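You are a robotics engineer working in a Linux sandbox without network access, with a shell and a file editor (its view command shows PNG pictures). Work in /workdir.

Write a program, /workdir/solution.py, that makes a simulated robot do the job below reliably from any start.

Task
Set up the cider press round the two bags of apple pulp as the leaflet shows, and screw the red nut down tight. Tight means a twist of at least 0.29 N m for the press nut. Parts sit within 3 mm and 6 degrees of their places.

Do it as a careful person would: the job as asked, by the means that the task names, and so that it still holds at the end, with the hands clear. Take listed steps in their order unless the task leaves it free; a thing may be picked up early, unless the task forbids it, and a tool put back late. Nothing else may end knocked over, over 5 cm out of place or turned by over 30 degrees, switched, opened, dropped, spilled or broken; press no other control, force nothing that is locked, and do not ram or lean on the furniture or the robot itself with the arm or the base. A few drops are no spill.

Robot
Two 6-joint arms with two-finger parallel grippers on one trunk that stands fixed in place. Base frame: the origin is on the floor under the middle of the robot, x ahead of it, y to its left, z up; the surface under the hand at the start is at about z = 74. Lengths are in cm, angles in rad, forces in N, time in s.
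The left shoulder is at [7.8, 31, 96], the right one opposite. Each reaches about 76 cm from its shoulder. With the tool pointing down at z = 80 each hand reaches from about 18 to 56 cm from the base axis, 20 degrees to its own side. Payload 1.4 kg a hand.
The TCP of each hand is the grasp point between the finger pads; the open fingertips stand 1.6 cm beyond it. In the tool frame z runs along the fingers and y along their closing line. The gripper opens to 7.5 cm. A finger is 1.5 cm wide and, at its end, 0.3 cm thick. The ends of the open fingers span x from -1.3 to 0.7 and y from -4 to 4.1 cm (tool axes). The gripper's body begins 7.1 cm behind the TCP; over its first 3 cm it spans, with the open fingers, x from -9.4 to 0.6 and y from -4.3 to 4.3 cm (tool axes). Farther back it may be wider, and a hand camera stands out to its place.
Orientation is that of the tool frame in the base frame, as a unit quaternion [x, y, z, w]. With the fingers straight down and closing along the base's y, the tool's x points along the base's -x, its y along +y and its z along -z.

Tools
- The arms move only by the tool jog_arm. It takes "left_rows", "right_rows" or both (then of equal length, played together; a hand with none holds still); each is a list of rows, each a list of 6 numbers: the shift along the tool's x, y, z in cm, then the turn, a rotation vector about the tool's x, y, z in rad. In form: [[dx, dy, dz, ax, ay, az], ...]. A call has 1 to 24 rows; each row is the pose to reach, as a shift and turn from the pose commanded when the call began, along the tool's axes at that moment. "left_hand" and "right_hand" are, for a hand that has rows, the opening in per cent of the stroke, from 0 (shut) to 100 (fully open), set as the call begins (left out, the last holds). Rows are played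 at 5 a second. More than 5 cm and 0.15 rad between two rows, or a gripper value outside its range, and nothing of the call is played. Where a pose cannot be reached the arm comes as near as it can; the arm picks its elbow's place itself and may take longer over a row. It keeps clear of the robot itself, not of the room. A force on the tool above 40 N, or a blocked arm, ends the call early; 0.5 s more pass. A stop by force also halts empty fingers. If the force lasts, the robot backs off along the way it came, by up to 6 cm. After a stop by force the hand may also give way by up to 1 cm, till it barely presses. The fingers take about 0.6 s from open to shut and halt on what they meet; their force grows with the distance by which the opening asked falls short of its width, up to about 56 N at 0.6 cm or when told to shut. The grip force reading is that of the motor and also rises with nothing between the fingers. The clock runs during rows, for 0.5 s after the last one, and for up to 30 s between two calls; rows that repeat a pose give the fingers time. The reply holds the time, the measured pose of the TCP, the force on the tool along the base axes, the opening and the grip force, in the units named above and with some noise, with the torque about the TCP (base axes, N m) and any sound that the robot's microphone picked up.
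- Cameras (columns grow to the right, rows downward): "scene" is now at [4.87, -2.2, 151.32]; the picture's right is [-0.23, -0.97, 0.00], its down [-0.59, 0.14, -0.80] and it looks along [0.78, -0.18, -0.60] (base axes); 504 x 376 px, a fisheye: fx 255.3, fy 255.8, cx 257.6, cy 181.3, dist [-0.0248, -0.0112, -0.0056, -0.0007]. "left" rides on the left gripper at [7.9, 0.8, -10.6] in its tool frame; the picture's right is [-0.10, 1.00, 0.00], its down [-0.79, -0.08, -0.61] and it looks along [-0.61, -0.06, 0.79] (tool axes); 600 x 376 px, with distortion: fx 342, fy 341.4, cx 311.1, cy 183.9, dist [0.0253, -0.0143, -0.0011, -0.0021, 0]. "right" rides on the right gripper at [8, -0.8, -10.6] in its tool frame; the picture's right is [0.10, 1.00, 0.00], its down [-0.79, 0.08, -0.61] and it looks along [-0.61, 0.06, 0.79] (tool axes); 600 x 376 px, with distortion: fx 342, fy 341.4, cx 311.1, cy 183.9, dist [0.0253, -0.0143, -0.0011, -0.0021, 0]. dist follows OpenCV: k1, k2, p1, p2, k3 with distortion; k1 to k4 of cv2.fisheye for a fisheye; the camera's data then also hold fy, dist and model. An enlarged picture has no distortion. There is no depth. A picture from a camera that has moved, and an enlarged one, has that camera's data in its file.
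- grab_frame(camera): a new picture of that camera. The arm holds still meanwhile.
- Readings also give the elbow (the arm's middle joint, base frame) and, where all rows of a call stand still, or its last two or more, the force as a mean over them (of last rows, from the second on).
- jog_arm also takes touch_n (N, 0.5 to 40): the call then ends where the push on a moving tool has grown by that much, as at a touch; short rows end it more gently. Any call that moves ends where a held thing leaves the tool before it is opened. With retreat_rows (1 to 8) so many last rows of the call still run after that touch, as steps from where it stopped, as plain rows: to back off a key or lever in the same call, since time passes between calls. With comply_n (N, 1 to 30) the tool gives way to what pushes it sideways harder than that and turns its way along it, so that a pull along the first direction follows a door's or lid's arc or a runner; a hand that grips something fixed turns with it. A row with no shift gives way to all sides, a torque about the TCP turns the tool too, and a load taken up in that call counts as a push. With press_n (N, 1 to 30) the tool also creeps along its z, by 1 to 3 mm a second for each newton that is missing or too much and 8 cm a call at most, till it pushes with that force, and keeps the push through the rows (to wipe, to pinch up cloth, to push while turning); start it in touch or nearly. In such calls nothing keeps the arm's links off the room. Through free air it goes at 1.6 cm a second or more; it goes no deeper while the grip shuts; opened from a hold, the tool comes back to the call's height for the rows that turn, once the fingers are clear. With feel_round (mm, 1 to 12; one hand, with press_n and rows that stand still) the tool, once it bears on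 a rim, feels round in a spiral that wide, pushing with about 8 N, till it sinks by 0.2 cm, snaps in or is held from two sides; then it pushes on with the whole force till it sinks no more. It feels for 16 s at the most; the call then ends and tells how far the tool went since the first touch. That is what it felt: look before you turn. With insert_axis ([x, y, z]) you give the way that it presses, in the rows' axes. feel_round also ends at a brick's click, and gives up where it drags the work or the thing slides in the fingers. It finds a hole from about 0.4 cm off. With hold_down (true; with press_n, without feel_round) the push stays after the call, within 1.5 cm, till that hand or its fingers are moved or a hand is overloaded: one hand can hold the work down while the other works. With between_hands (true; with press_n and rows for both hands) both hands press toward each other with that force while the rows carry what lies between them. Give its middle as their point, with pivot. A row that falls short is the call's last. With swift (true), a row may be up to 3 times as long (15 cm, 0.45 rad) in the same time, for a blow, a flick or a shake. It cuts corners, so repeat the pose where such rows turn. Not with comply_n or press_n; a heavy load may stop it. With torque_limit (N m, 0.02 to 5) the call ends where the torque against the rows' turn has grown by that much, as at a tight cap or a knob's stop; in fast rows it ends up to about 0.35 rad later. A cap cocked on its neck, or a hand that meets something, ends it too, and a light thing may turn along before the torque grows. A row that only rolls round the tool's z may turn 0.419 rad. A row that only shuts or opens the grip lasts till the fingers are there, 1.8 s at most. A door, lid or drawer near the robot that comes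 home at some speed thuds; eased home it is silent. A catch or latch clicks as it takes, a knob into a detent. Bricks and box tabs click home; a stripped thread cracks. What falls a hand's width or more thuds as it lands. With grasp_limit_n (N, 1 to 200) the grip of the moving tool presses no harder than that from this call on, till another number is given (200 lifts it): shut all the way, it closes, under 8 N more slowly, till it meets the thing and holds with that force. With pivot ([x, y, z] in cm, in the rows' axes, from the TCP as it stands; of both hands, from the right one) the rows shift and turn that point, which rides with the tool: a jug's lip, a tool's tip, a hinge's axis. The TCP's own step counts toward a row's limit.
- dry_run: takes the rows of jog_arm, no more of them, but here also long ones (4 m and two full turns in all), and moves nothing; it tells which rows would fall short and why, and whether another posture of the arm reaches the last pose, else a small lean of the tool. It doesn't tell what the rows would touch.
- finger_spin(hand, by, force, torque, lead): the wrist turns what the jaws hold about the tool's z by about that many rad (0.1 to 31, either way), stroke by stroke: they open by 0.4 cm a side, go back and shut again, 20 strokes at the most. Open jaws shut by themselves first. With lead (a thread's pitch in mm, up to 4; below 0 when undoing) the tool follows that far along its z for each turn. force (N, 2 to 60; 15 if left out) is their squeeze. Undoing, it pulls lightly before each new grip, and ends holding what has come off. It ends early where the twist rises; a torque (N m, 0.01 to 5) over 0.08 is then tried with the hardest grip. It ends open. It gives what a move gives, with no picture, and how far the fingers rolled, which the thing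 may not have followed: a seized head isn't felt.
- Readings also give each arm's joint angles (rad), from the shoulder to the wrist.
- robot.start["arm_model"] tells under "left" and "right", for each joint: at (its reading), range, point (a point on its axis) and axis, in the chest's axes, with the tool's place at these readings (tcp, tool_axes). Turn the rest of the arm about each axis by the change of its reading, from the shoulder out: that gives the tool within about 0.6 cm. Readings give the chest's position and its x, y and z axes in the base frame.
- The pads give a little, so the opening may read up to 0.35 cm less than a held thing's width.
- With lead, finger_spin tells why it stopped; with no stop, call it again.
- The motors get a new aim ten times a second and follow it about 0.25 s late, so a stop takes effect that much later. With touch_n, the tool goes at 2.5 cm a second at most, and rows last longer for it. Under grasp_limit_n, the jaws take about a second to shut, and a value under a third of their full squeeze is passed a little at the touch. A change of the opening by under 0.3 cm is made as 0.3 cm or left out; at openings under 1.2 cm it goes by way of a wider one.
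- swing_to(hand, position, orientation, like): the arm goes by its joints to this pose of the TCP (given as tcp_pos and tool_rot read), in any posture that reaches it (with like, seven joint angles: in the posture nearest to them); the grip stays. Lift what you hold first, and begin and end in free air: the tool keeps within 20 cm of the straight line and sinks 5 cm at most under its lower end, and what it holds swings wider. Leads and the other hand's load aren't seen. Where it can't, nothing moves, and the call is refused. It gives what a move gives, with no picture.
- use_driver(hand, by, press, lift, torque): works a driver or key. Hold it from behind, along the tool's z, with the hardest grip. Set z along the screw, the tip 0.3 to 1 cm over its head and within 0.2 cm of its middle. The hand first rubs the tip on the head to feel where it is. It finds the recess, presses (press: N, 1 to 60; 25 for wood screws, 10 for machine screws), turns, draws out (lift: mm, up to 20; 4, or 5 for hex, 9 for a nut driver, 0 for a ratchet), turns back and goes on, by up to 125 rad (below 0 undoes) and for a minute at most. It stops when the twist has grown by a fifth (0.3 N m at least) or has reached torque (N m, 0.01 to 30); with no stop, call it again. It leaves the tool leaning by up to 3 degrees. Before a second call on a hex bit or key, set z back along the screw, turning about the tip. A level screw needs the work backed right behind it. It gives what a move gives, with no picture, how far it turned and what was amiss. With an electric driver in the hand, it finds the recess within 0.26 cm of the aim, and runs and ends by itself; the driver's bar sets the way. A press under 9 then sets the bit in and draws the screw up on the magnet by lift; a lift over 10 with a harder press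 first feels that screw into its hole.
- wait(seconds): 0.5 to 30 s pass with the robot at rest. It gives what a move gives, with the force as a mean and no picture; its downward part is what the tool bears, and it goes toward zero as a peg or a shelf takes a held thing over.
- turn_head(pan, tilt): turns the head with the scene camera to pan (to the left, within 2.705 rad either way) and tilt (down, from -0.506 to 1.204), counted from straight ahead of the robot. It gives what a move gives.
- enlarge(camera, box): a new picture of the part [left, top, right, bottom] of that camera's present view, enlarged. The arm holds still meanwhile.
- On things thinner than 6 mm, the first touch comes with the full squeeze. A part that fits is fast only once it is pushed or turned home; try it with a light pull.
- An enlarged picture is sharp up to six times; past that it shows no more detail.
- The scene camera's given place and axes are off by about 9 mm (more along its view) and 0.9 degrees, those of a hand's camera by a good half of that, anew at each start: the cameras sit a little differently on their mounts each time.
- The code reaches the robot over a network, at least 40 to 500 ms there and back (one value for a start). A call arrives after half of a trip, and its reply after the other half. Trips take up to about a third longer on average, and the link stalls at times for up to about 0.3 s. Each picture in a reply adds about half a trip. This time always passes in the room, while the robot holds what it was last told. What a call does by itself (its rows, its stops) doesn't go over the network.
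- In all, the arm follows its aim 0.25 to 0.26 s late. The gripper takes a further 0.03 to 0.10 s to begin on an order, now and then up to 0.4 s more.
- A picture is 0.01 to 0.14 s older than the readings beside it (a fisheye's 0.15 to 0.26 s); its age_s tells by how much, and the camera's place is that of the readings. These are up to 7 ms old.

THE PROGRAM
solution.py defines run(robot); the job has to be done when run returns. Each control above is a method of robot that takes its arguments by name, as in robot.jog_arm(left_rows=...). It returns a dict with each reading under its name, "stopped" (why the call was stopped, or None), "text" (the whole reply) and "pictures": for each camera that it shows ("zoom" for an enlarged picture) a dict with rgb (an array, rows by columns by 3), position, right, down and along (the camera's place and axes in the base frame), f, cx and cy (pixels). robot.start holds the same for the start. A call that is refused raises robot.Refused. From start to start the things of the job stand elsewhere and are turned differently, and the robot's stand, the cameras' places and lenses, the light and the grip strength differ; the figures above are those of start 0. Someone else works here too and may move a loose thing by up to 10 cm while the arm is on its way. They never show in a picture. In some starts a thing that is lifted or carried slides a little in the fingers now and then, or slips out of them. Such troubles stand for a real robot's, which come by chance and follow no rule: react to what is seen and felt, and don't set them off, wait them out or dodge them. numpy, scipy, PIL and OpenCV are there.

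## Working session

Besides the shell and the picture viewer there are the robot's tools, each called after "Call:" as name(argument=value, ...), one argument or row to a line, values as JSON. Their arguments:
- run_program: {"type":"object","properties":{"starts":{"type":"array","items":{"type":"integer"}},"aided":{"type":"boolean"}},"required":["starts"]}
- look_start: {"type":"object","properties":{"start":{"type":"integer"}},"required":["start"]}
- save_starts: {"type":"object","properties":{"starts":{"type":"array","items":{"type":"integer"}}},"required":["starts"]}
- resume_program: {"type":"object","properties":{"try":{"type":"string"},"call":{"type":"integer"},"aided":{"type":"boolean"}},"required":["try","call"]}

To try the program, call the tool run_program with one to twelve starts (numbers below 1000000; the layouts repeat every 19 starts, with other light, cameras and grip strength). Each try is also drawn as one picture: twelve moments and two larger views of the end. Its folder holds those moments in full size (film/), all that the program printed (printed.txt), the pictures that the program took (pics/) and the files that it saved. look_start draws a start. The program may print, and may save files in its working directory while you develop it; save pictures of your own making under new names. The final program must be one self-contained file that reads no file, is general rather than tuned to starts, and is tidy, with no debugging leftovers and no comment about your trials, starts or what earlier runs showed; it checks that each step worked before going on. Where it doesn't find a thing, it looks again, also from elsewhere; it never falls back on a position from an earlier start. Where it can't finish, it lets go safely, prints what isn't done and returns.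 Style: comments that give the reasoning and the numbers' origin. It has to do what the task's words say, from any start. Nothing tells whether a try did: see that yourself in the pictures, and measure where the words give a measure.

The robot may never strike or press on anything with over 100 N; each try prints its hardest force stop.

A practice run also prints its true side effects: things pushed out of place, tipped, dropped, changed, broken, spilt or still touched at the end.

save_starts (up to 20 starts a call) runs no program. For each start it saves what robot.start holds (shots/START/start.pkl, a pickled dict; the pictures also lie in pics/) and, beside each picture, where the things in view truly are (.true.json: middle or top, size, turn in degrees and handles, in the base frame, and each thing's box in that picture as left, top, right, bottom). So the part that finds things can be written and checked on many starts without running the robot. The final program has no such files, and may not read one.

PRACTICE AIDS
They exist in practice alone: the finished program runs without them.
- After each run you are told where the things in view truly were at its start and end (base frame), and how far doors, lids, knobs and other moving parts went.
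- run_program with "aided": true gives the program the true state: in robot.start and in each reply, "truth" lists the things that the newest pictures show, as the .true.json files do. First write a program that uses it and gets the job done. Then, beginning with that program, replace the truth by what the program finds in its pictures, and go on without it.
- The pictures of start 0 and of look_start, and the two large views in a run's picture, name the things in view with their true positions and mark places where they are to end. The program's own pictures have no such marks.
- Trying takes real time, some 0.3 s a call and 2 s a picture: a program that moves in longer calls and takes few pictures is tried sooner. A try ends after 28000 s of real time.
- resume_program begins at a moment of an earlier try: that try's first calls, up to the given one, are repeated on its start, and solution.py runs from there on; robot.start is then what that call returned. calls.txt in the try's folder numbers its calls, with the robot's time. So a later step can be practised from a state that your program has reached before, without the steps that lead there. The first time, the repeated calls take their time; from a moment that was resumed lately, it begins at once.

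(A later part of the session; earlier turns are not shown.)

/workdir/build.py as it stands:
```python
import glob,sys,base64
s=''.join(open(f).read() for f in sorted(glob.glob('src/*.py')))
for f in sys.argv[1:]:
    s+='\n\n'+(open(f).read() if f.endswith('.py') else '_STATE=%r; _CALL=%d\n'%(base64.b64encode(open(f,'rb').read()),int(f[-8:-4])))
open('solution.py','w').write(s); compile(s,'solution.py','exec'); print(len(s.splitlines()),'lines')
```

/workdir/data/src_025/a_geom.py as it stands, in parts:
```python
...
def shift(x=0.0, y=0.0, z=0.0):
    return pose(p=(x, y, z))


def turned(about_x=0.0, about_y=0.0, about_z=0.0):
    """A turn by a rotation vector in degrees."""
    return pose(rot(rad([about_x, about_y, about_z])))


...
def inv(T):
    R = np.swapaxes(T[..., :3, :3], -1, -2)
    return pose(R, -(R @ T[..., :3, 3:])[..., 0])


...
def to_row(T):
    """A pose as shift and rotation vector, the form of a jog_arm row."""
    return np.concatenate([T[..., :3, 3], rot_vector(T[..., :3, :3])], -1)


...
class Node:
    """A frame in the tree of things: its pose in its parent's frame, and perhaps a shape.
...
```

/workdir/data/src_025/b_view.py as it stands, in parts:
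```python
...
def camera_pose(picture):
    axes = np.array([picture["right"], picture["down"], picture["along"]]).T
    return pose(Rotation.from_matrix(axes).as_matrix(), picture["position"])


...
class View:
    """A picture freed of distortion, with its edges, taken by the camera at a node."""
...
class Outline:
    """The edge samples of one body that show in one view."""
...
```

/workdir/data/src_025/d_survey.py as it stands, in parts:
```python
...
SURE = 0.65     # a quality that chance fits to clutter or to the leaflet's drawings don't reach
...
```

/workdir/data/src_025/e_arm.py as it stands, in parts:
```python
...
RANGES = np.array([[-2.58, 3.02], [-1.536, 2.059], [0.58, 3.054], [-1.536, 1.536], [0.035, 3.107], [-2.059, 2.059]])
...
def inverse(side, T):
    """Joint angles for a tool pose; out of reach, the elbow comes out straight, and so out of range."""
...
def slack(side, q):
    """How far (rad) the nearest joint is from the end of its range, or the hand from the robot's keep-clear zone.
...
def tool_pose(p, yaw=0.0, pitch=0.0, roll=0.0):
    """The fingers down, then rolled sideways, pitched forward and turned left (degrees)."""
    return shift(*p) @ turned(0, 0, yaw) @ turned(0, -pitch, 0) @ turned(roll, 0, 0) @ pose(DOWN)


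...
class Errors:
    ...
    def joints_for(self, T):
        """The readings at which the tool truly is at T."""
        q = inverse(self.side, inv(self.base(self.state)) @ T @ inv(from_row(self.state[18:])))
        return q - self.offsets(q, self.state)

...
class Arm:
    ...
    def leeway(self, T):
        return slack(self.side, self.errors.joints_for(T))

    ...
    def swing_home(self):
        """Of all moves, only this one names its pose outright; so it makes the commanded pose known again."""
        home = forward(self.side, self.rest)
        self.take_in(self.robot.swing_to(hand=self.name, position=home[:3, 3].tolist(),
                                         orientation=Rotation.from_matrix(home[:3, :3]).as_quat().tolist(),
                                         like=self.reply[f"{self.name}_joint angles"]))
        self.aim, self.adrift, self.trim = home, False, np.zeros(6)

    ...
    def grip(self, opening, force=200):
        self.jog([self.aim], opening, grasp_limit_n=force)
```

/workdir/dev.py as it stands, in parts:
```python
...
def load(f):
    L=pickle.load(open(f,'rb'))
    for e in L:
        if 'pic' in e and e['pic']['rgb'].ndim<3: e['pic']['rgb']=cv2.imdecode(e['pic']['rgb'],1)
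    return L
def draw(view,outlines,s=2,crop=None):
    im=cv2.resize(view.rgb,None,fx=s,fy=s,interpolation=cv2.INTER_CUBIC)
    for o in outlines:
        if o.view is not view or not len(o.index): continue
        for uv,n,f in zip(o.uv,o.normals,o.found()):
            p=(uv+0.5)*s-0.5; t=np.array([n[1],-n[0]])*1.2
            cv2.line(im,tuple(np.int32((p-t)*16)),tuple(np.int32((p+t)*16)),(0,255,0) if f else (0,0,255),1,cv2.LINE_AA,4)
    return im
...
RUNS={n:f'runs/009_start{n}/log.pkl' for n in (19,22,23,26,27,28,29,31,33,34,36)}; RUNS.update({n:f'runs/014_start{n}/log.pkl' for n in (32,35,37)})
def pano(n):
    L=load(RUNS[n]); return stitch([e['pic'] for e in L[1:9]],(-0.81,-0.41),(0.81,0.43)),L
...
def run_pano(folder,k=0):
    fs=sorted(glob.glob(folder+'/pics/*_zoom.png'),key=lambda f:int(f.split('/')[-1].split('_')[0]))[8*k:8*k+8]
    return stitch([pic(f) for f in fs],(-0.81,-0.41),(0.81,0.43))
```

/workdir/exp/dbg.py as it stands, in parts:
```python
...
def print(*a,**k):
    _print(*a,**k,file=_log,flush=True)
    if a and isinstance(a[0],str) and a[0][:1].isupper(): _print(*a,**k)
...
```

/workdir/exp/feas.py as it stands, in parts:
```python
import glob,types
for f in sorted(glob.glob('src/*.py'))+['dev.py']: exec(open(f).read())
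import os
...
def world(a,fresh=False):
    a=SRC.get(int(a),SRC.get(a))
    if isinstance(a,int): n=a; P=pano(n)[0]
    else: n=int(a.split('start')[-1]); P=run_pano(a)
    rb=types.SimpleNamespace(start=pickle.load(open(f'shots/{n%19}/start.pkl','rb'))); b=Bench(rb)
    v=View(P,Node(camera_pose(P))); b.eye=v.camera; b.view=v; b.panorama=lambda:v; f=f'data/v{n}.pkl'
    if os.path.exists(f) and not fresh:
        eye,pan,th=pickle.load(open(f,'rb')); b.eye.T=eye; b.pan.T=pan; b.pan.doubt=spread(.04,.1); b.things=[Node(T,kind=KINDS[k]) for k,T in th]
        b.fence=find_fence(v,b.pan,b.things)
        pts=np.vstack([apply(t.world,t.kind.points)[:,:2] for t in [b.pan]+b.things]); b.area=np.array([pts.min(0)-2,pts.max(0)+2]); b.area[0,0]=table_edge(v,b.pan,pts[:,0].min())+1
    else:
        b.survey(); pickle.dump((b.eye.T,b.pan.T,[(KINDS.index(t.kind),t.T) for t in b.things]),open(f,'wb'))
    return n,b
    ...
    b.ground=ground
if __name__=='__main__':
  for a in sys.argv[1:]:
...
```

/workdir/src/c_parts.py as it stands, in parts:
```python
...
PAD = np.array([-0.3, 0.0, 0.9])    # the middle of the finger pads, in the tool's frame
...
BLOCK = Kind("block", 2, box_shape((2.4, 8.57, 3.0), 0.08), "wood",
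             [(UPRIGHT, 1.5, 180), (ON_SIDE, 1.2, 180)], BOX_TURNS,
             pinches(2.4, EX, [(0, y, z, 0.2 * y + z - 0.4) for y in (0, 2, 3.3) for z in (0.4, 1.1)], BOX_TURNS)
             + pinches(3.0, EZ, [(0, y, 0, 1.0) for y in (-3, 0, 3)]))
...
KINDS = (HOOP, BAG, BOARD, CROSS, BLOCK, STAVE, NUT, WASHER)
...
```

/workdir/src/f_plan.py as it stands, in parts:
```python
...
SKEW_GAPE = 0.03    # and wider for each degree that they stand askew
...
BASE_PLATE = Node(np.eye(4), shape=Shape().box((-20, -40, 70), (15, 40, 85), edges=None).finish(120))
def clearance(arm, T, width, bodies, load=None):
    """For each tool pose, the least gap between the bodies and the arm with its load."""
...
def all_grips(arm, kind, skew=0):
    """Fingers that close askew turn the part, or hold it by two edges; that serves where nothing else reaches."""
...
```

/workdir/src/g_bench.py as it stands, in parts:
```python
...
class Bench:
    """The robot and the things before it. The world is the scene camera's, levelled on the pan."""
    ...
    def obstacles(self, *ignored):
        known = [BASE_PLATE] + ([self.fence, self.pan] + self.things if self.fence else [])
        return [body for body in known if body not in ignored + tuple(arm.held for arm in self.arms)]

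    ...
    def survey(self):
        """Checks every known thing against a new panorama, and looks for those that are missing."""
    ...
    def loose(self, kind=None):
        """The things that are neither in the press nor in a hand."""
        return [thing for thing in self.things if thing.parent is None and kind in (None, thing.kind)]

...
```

View /workdir/pics/m.png

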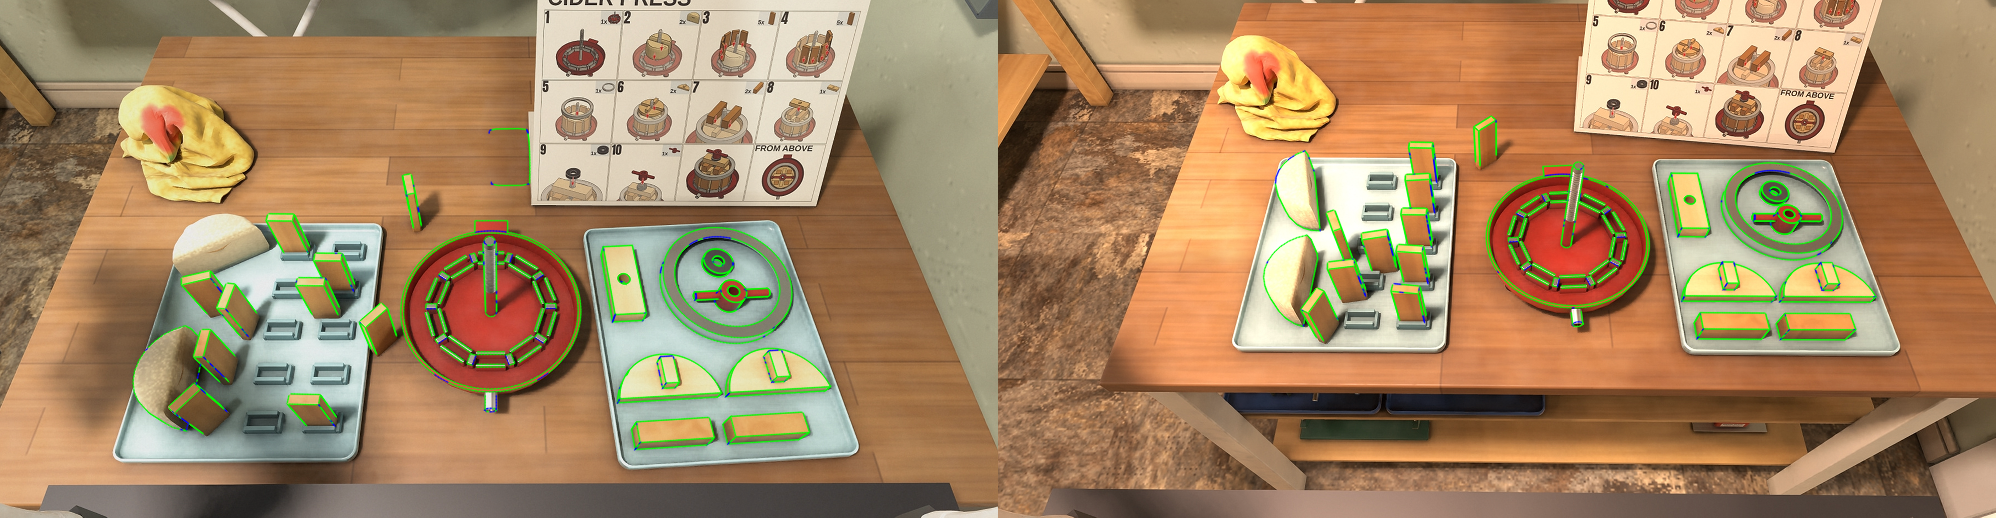

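```bash
cd /workdir; export OMP_NUM_THREADS=1 OPENBLAS_NUM_THREADS=1; mkdir -p data/pano; cat > exp/panos.py <<'E'
import glob,os,sys
for f in sorted(glob.glob('src/*.py'))+['dev.py']: exec(open(f).read())
def collect():
    for n in RUNS:
        if not os.path.exists(f'data/pano/{n}.pkl'): pickle.dump(pano(n)[0],open(f'data/pano/{n}.pkl','wb'))
    for d in sorted(glob.glob('runs/0[1-9]*')):
        n=int(d.split('start')[-1])
        if int(d[5:8])>=17 and not os.path.exists(f'data/pano/{n}.pkl') and len(glob.glob(d+'/pics/*_zoom.png'))>=8:
            pickle.dump(run_pano(d),open(f'data/pano/{n}.pkl','wb'))
def bench_for(n):
    import types
    P=pickle.load(open(f'data/pano/{n}.pkl','rb')); b=Bench(types.SimpleNamespace(start=pickle.load(open(f'shots/{n%19}/start.pkl','rb'))))
    v=View(P,Node(camera_pose(P))); b.eye=v.camera; b.view=v; b.panorama=lambda:v; return b
ALL=lambda:sorted((int(os.path.basename(f)[:-4]) for f in glob.glob('data/pano/[0-9]*.pkl')),key=lambda n:(n%19,n))
if __name__=='__main__':
    k,m=int(sys.argv[1]),int(sys.argv[2])
    if m==0: collect(); print(ALL()); sys.exit()
    for n in ([int(a) for a in sys.argv[3:]] or ALL())[k::m]:
        b=bench_for(n); t=time.process_time(); b.survey(); B=[b.pan]+b.things
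        pickle.dump((b.eye.T,b.pan.T,[(KINDS.index(x.kind),x.T,x.quality) for x in b.things]),open(f'data/pano/r{n}.pkl','wb'))
        cv2.imwrite(f'data/pano/o{n}.jpg',draw(b.view,[Outline(b.view,x,B) for x in B],1)[...,::-1])
        print(n%19,n,len(b.things),'%.0fs'%(time.process_time()-t),'minq %.2f'%min(x.quality for x in b.things),[(x.kind.name,*x.T[:2,3].round().astype(int).tolist(),round(float(x.quality),2),'LYING'*int(x.T[2,2]<.9)) for x in b.things if x.quality<SURE or x.T[2,2]<.9],flush=True)
E
python3 exp/panos.py 0 0; (python3 exp/panos.py 0 2 > /tmp/p0.txt 2>&1 &); timeout 560 python3 exp/panos.py 1 2 > /tmp/p1.txt 2>&1; sleep 15; cat /tmp/p0.txt /tmp/p1.txt | sort -n | tr -d "'"
```

```text
[19, 1, 40, 22, 23, 42, 6, 44, 26, 27, 46, 28, 47, 29, 49, 12, 31, 32, 33, 34, 35, 54, 17, 36, 55, 37]
Still running in the background as job /tmp/bash_jobs.1000/cb65d530383b (pid 5709).
```

```bash
cd /workdir; export OMP_NUM_THREADS=1 OPENBLAS_NUM_THREADS=1; cat > /tmp/a.py <<'E'
import sys; sys.argv=sys.argv[:1]; __name__='x'
exec(open('exp/feas.py').read())
n,b=world(18); B=b.obstacles(); t=min(b.loose(BLOCK),key=lambda t:-t.T[1,3]); a=b.arms[1]; t.T[:2,3]=19.5,-31
for skew in (30,45):
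    g=all_grips(a,BLOCK,skew); T=t.world@g.T; T=T[T[:,2,2]<-0.25]; l=a.leeway(T); T=T[l>0.0]; w=2.4+1.5+SKEW_GAPE*skew
    C=np.array([clearance(a,T,w,x) for x in ([],[BASE_PLATE],[t],[x for x in B if x not in (t,BASE_PLATE)])]).T
    for k in np.argsort(-C.min(1))[:5]: print(skew,C[k].round(1),'z',T[k,:3,2].round(2),'y',T[k,:3,1].round(2),a.errors.joints_for(T[k]).round(2),T[k,:3,3].round(1))
E
python3 /tmp/a.py;  cat /tmp/p0.txt /tmp/p1.txt | sort -n | tr -d "'"
```

```text
30 [-2.6 -2.6 -2.6 -2.6] z [-0.31  0.82 -0.48] y [-0.    0.5   0.87] [-0.65  0.99  1.95  1.2   1.08 -1.1 ] [ 19.5 -34.8  76.4]
30 [-3.6 -3.6 -3.6 -3.6] z [-0.5   0.75 -0.43] y [-0.    0.5   0.87] [-0.45  1.05  1.92  1.24  1.09 -1.04] [ 19.7 -31.8  76.4]
30 [-3.6 -3.6 -3.6 -3.6] z [-0.5   0.75 -0.43] y [-0.    0.5   0.87] [-0.54  1.08  1.84  1.31  1.17 -1.09] [ 19.7 -34.8  76.4]
30 [-4.7 -4.7 -4.7 -4.7] z [-0.67 -0.65 -0.37] y [-0.    0.5  -0.87] [0.27 1.13 1.83 1.32 2.03 1.  ] [ 19.9 -30.2  76.3]
30 [-4.7 -4.7 -4.7 -4.7] z [-0.67  0.64 -0.37] y [-0.    0.5   0.87] [-0.24  1.13  1.85  1.3   1.09 -0.99] [ 19.9 -28.8  76.3]
45 [-1.5 -1.5 -1.5 -1.8] z [-0.31  0.67 -0.67] y [-0.    0.71  0.71] [-0.58  0.79  2.12  0.99  1.17 -0.87] [ 19.5 -34.7  76.6]
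45 [-2.9 -2.9 -2.9 -2.9] z [-0.5  -0.61 -0.61] y [-0.    0.71 -0.71] [0.31 0.86 2.09 1.01 2.02 0.73] [ 19.7 -30.3  76.6]
45 [-2.9 -2.9 -2.9 -2.9] z [-0.5   0.61 -0.61] y [-0.    0.71  0.71] [-0.47  0.91  1.98  1.12  1.25 -0.85] [ 19.7 -34.7  76.6]
45 [-2.9 -2.9 -2.9 -2.9] z [-0.5  -0.61 -0.61] y [-0.    0.71 -0.71] [0.41 0.89 2.03 1.08 1.94 0.8 ] [ 19.7 -27.3  76.6]
45 [-2.9 -2.9 -2.9 -2.9] z [-0.5  -0.61 -0.61] y [-0.    0.71 -0.71] [0.2  0.84 2.14 0.95 2.1  0.64] [ 19.7 -33.3  76.6]
0 19 20 40s minq 0.59 [(bag, 61, 30, 0.59, )]
1 1 20 41s minq 0.49 [(stave, 50, 32, 0.49, )]
2 40 20 41s minq 0.56 [(hoop, 45, -48, 0.56, )]
3 22 20 41s minq 0.69 []
4 23 20 42s minq 0.52 [(bag, 45, 35, 0.63, ), (stave, 64, -7, 0.52, )]
4 42 20 43s minq 0.55 [(bag, 45, 35, 0.59, ), (stave, 64, -7, 0.55, )]
6 44 20 42s minq 0.58 [(bag, 30, 45, 0.58, )]
6 6 20 40s minq 0.62 [(bag, 30, 45, 0.62, )]
7 26 20 42s minq 0.57 [(stave, 47, 9, 0.57, )]
8 27 19 53s minq 0.47 [(stave, 31, 19, 0.65, ), (stave, 40, 30, 0.58, ), (bag, 50, 36, 0.47, )]
8 46 20 41s minq 0.61 [(bag, 52, 38, 0.61, )]
9 28 20 40s minq 0.59 [(stave, 67, 10, 0.59, )]
9 47 20 41s minq 0.55 [(stave, 67, 11, 0.55, )]
10 29 20 41s minq 0.71 []
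11 49 20 41s minq 0.62 [(stave, 49, 20, 0.62, )]
12 12 20 43s minq 0.50 [(stave, 39, 34, 0.5, )]
12 31 20 40s minq 0.72 []
13 32 20 39s minq 0.65 [(stave, 39, 8, 0.65, )]
14 33 20 50s minq 0.70 [(bag, 67, -1, 0.72, LYING)]
15 34 20 53s minq 0.66 [(stave, 33, 35, 0.66, LYING)]
16 35 20 39s minq 0.59 [(bag, 52, 43, 0.59, )]
16 54 20 48s minq 0.71 []
17 17 20 40s minq 0.67 []
17 36 20 41s minq 0.66 []
17 55 20 40s minq 0.60 [(bag, 52, 37, 0.63, ), (stave, 65, 11, 0.6, )]
```

```bash
cd /workdir; cat > exp/e_dry.py <<'E'
import re
def run(robot):
    b=Bench(robot); a=b.arms[1]; a.swing_home()
    for opening in (7.5,4.5,0.0):
        a.grip(opening); out=[]
        for yaw,back in ((90,0),(90,20),(90,35),(90,45),(50,35),(0,35),(-90,35)):
            xs=np.arange(26.5,14.6,-0.5)
            T=np.array([shift(x,-33,76.4)@turned(0,back,0)@tool_pose((0,0,0),yaw)@shift(*-PAD) for x in xs])
            r=robot.dry_run(right_rows=to_row(inv(a.aim)@T).tolist())
            s=slack(-1,inverse(-1,T)); txt=r['text']
            if opening==7.5 and back in (20,): print(txt[:600])
            m=re.findall(r'rows? (\d+)',txt)
            out.append((yaw,back,xs[int(m[0])-1] if m else None,xs[(s<-0.047).argmax()]))
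        print(opening,[tuple(float(v or 0) for v in o) for o in out])
E
python3 build.py exp/e_dry.py
```

```text
2281 lines
```

Call:
run_program(
  starts=[18],
)

```text
start 18: the program ran to its end; ended at 10 s after 25 calls; force stops 0; side effects: none; picture: runs/026_start18/film.png
truly, at the start (base frame, cm): press pan middle [32.2, -8.6, 83.8], turned -88.0 degrees; oak stave middle [20.4, 22.3, 78.9], turned 59.0 degrees; oak stave middle [26.5, 18.0, 78.9], turned -90.0 degrees; oak stave middle [29.9, 20.0, 78.9], turned -70.0 degrees; oak stave middle [37.2, 22.7, 78.9], turned 160.0 degrees; oak stave middle [44.5, 18.0, 78.9], turned -90.0 degrees; oak stave middle [20.5, 11.0, 78.9], turned -90.0 degrees; oak stave middle [26.5, 11.0, 78.9], turned -90.0 degrees; oak stave middle [23.6, 12.2, 78.9], turned 98.0 degrees; oak stave middle [38.5, 11.0, 78.9], turned -90.0 degrees; oak stave middle [46.9, 13.3, 78.9], turned -30.0 degrees; basket hoop middle [39.3, -42.5, 75.3], turned -90.0 degrees; pulp bag middle [40.0, 28.0, 77.6], turned 0.0 degrees; half board middle [26.6, -45.2, 76.1], turned -90.0 degrees; press block middle [19.5, -31.0, 75.9], turned 0.0 degrees; pulp bag middle [25.0, 28.0, 77.6], turned 0.0 degrees
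truly, at the end (base frame, cm): press pan middle [32.2, -8.6, 83.8], turned -88.0 degrees; oak stave middle [20.4, 22.3, 78.9], turned 59.0 degrees; oak stave middle [26.5, 18.0, 78.9], turned -90.0 degrees; oak stave middle [29.9, 20.0, 78.9], turned -70.0 degrees; oak stave middle [37.2, 22.7, 78.9], turned 160.0 degrees; oak stave middle [44.5, 18.0, 78.9], turned -90.0 degrees; oak stave middle [20.5, 11.0, 78.9], turned -90.0 degrees; oak stave middle [26.5, 11.0, 78.9], turned -90.0 degrees; oak stave middle [23.6, 12.2, 78.9], turned 98.0 degrees; oak stave middle [38.5, 11.0, 78.9], turned -90.0 degrees; oak stave middle [46.9, 13.3, 78.9], turned -30.0 degrees; basket hoop middle [39.3, -42.5, 75.3], turned -90.0 degrees; pulp bag middle [40.0, 28.0, 77.6], turned 0.0 degrees; half board middle [26.6, -45.2, 76.1], turned -90.0 degrees; press block middle [19.5, -31.0, 75.9], turned 0.0 degrees; pulp bag middle [25.0, 28.0, 77.6], turned 0.0 degrees
right hand would fall short: row 15, 16, 17, 18, 19, 20, 21, 22, 23, 24 (row 15: the arm would meet the robot's body; short by 0.7 cm and 0.0 rad; no clear posture reaches the last pose from here)
7.5 [(90.0, 0.0, 22.0, 23.0), (90.0, 20.0, 19.5, 20.5), (90.0, 35.0, 19.0, 20.0), (90.0, 45.0, 19.0, 19.5), (50.0, 35.0, 18.5, 19.5), (0.0, 35.0, 15.0, 17.5), (-90.0, 35.0, 19.0, 20.0)]
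4.5 [(90.0, 0.0, 20.5, 23.0), (90.0, 20.0, 18.5, 20.5), (90.0, 35.0, 17.5, 20.0), (90.0, 45.0, 17.0, 19.5), (50.0, 35.0, 17.0, 19.5), (0.0, 35.0, 15.0, 17.5), (-90.0, 35.0, 17.5, 20.0)]
0.0 [(90.0, 0.0, 20.0, 23.0), (90.0, 20.0, 17.0, 20.5), (90.0, 35.0, 15.0, 20.0), (90.0, 45.0, 0.0, 19.5), (50.0, 35.0, 15.5, 19.5), (0.0, 35.0, 15.0, 17.5), (-90.0, 35.0, 15.0, 20.0)]
```

```bash
cd /workdir; cat > exp/e_dry.py <<'E'
import re,pickle
def run(robot):
    b=Bench(robot); a=b.arms[1]; a.swing_home(); out=[]; rng=np.random.default_rng(1)
    for opening in (7.5,5.0,3.0,1.2):
        a.grip(opening); n=0
        while n<70:
            y,z=rng.uniform(-48,12),rng.uniform(76,88); xs=np.arange(31,12.5,-0.8)
            R=turned(rng.normal()*22,rng.normal()*22,0)@tool_pose((0,0,0),rng.uniform(-110,130))
            T=np.array([shift(x,y,z)@R for x in xs]); q=inverse(-1,T)
            if np.minimum(q-RANGES[:,0],RANGES[:,1]-q).min()<0.03: continue
            n+=1; txt=robot.dry_run(right_rows=to_row(inv(a.aim)@T).tolist())['text']
            out.append((opening,T,txt))
    pickle.dump(out,open('dry.pkl','wb'))
E
python3 build.py exp/e_dry.py
```

```text
2280 lines
```

Call:
run_program(
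  starts=[18],
)

```text
start 18: the program ran to its end; ended at 65 s after 285 calls; force stops 0; side effects: none; picture: runs/027_start18/film.png
truly, at the start (base frame, cm): press pan middle [32.2, -8.6, 83.8], turned -88.0 degrees; oak stave middle [20.4, 22.3, 78.9], turned 59.0 degrees; oak stave middle [26.5, 18.0, 78.9], turned -90.0 degrees; oak stave middle [29.9, 20.0, 78.9], turned -70.0 degrees; oak stave middle [37.2, 22.7, 78.9], turned 160.0 degrees; oak stave middle [44.5, 18.0, 78.9], turned -90.0 degrees; oak stave middle [20.5, 11.0, 78.9], turned -90.0 degrees; oak stave middle [26.5, 11.0, 78.9], turned -90.0 degrees; oak stave middle [23.6, 12.2, 78.9], turned 98.0 degrees; oak stave middle [38.5, 11.0, 78.9], turned -90.0 degrees; oak stave middle [46.9, 13.3, 78.9], turned -30.0 degrees; basket hoop middle [39.3, -42.5, 75.3], turned -90.0 degrees; pulp bag middle [40.0, 28.0, 77.6], turned 0.0 degrees; half board middle [26.6, -45.2, 76.1], turned -90.0 degrees; press block middle [19.5, -31.0, 75.9], turned 0.0 degrees; pulp bag middle [25.0, 28.0, 77.6], turned 0.0 degrees
truly, at the end (base frame, cm): press pan middle [32.2, -8.6, 83.8], turned -88.0 degrees; oak stave middle [20.4, 22.3, 78.9], turned 59.0 degrees; oak stave middle [26.5, 18.0, 78.9], turned -90.0 degrees; oak stave middle [29.9, 20.0, 78.9], turned -70.0 degrees; oak stave middle [37.2, 22.7, 78.9], turned 160.0 degrees; oak stave middle [44.5, 18.0, 78.9], turned -90.0 degrees; oak stave middle [20.5, 11.0, 78.9], turned -90.0 degrees; oak stave middle [26.5, 11.0, 78.9], turned -90.0 degrees; oak stave middle [23.6, 12.2, 78.9], turned 98.0 degrees; oak stave middle [38.5, 11.0, 78.9], turned -90.0 degrees; oak stave middle [46.9, 13.3, 78.9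], turned -30.0 degrees; basket hoop middle [39.3, -42.5, 75.3], turned -90.0 degrees; pulp bag middle [40.0, 28.0, 77.6], turned 0.0 degrees; half board middle [26.6, -45.2, 76.1], turned -90.0 degrees; press block middle [19.5, -31.0, 75.9], turned 0.0 degrees; pulp bag middle [25.0, 28.0, 77.6], turned 0.0 degrees
```

```bash
cd /workdir && ls && wc -l src/*.py && cat build.py
```

```text
build.py
data
dev.py
exp
mont.py
pics
runs
shots
solution.py
src
start0
tab.py
   303 src/a_geom.py
   289 src/b_view.py
   218 src/c_parts.py
   324 src/d_survey.py
   294 src/e_arm.py
   280 src/f_plan.py
   196 src/g_bench.py
   259 src/h_work.py
   102 src/i_job.py
  2265 total
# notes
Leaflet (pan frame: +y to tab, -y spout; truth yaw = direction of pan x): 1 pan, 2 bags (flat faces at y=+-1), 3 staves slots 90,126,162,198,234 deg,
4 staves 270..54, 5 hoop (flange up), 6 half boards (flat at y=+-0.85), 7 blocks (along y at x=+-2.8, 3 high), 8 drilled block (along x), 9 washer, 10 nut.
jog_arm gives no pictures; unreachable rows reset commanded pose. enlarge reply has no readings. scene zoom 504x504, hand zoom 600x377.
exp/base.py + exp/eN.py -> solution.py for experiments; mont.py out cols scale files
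exp/kin.py: analytic fk/ik verified. enlarge box must be inside the picture. runs/006_start4/log.pkl = calibration set (scene zooms + hand pics of the pan).
Robot's base plate (z~88, x<~14) hides near strip & must be avoided. Keep prints short (run_program echoes them).
calib sets now runs/007_start{4,9}/log.pkl (load() in exp/base.py; files >40MB get lost at restarts). Two starts in one run_program call run in parallel.
import glob,sys,base64
s=''.join(open(f).read() for f in sorted(glob.glob('src/*.py')))
for f in sys.argv[1:]:
    s+='\n\n'+(open(f).read() if f.endswith('.py') else '_STATE=%r; _CALL=%d\n'%(base64.b64encode(open(f,'rb').read()),int(f[-8:-4])))
open('solution.py','w').write(s); compile(s,'solution.py','exec'); print(len(s.splitlines()),'lines')
```

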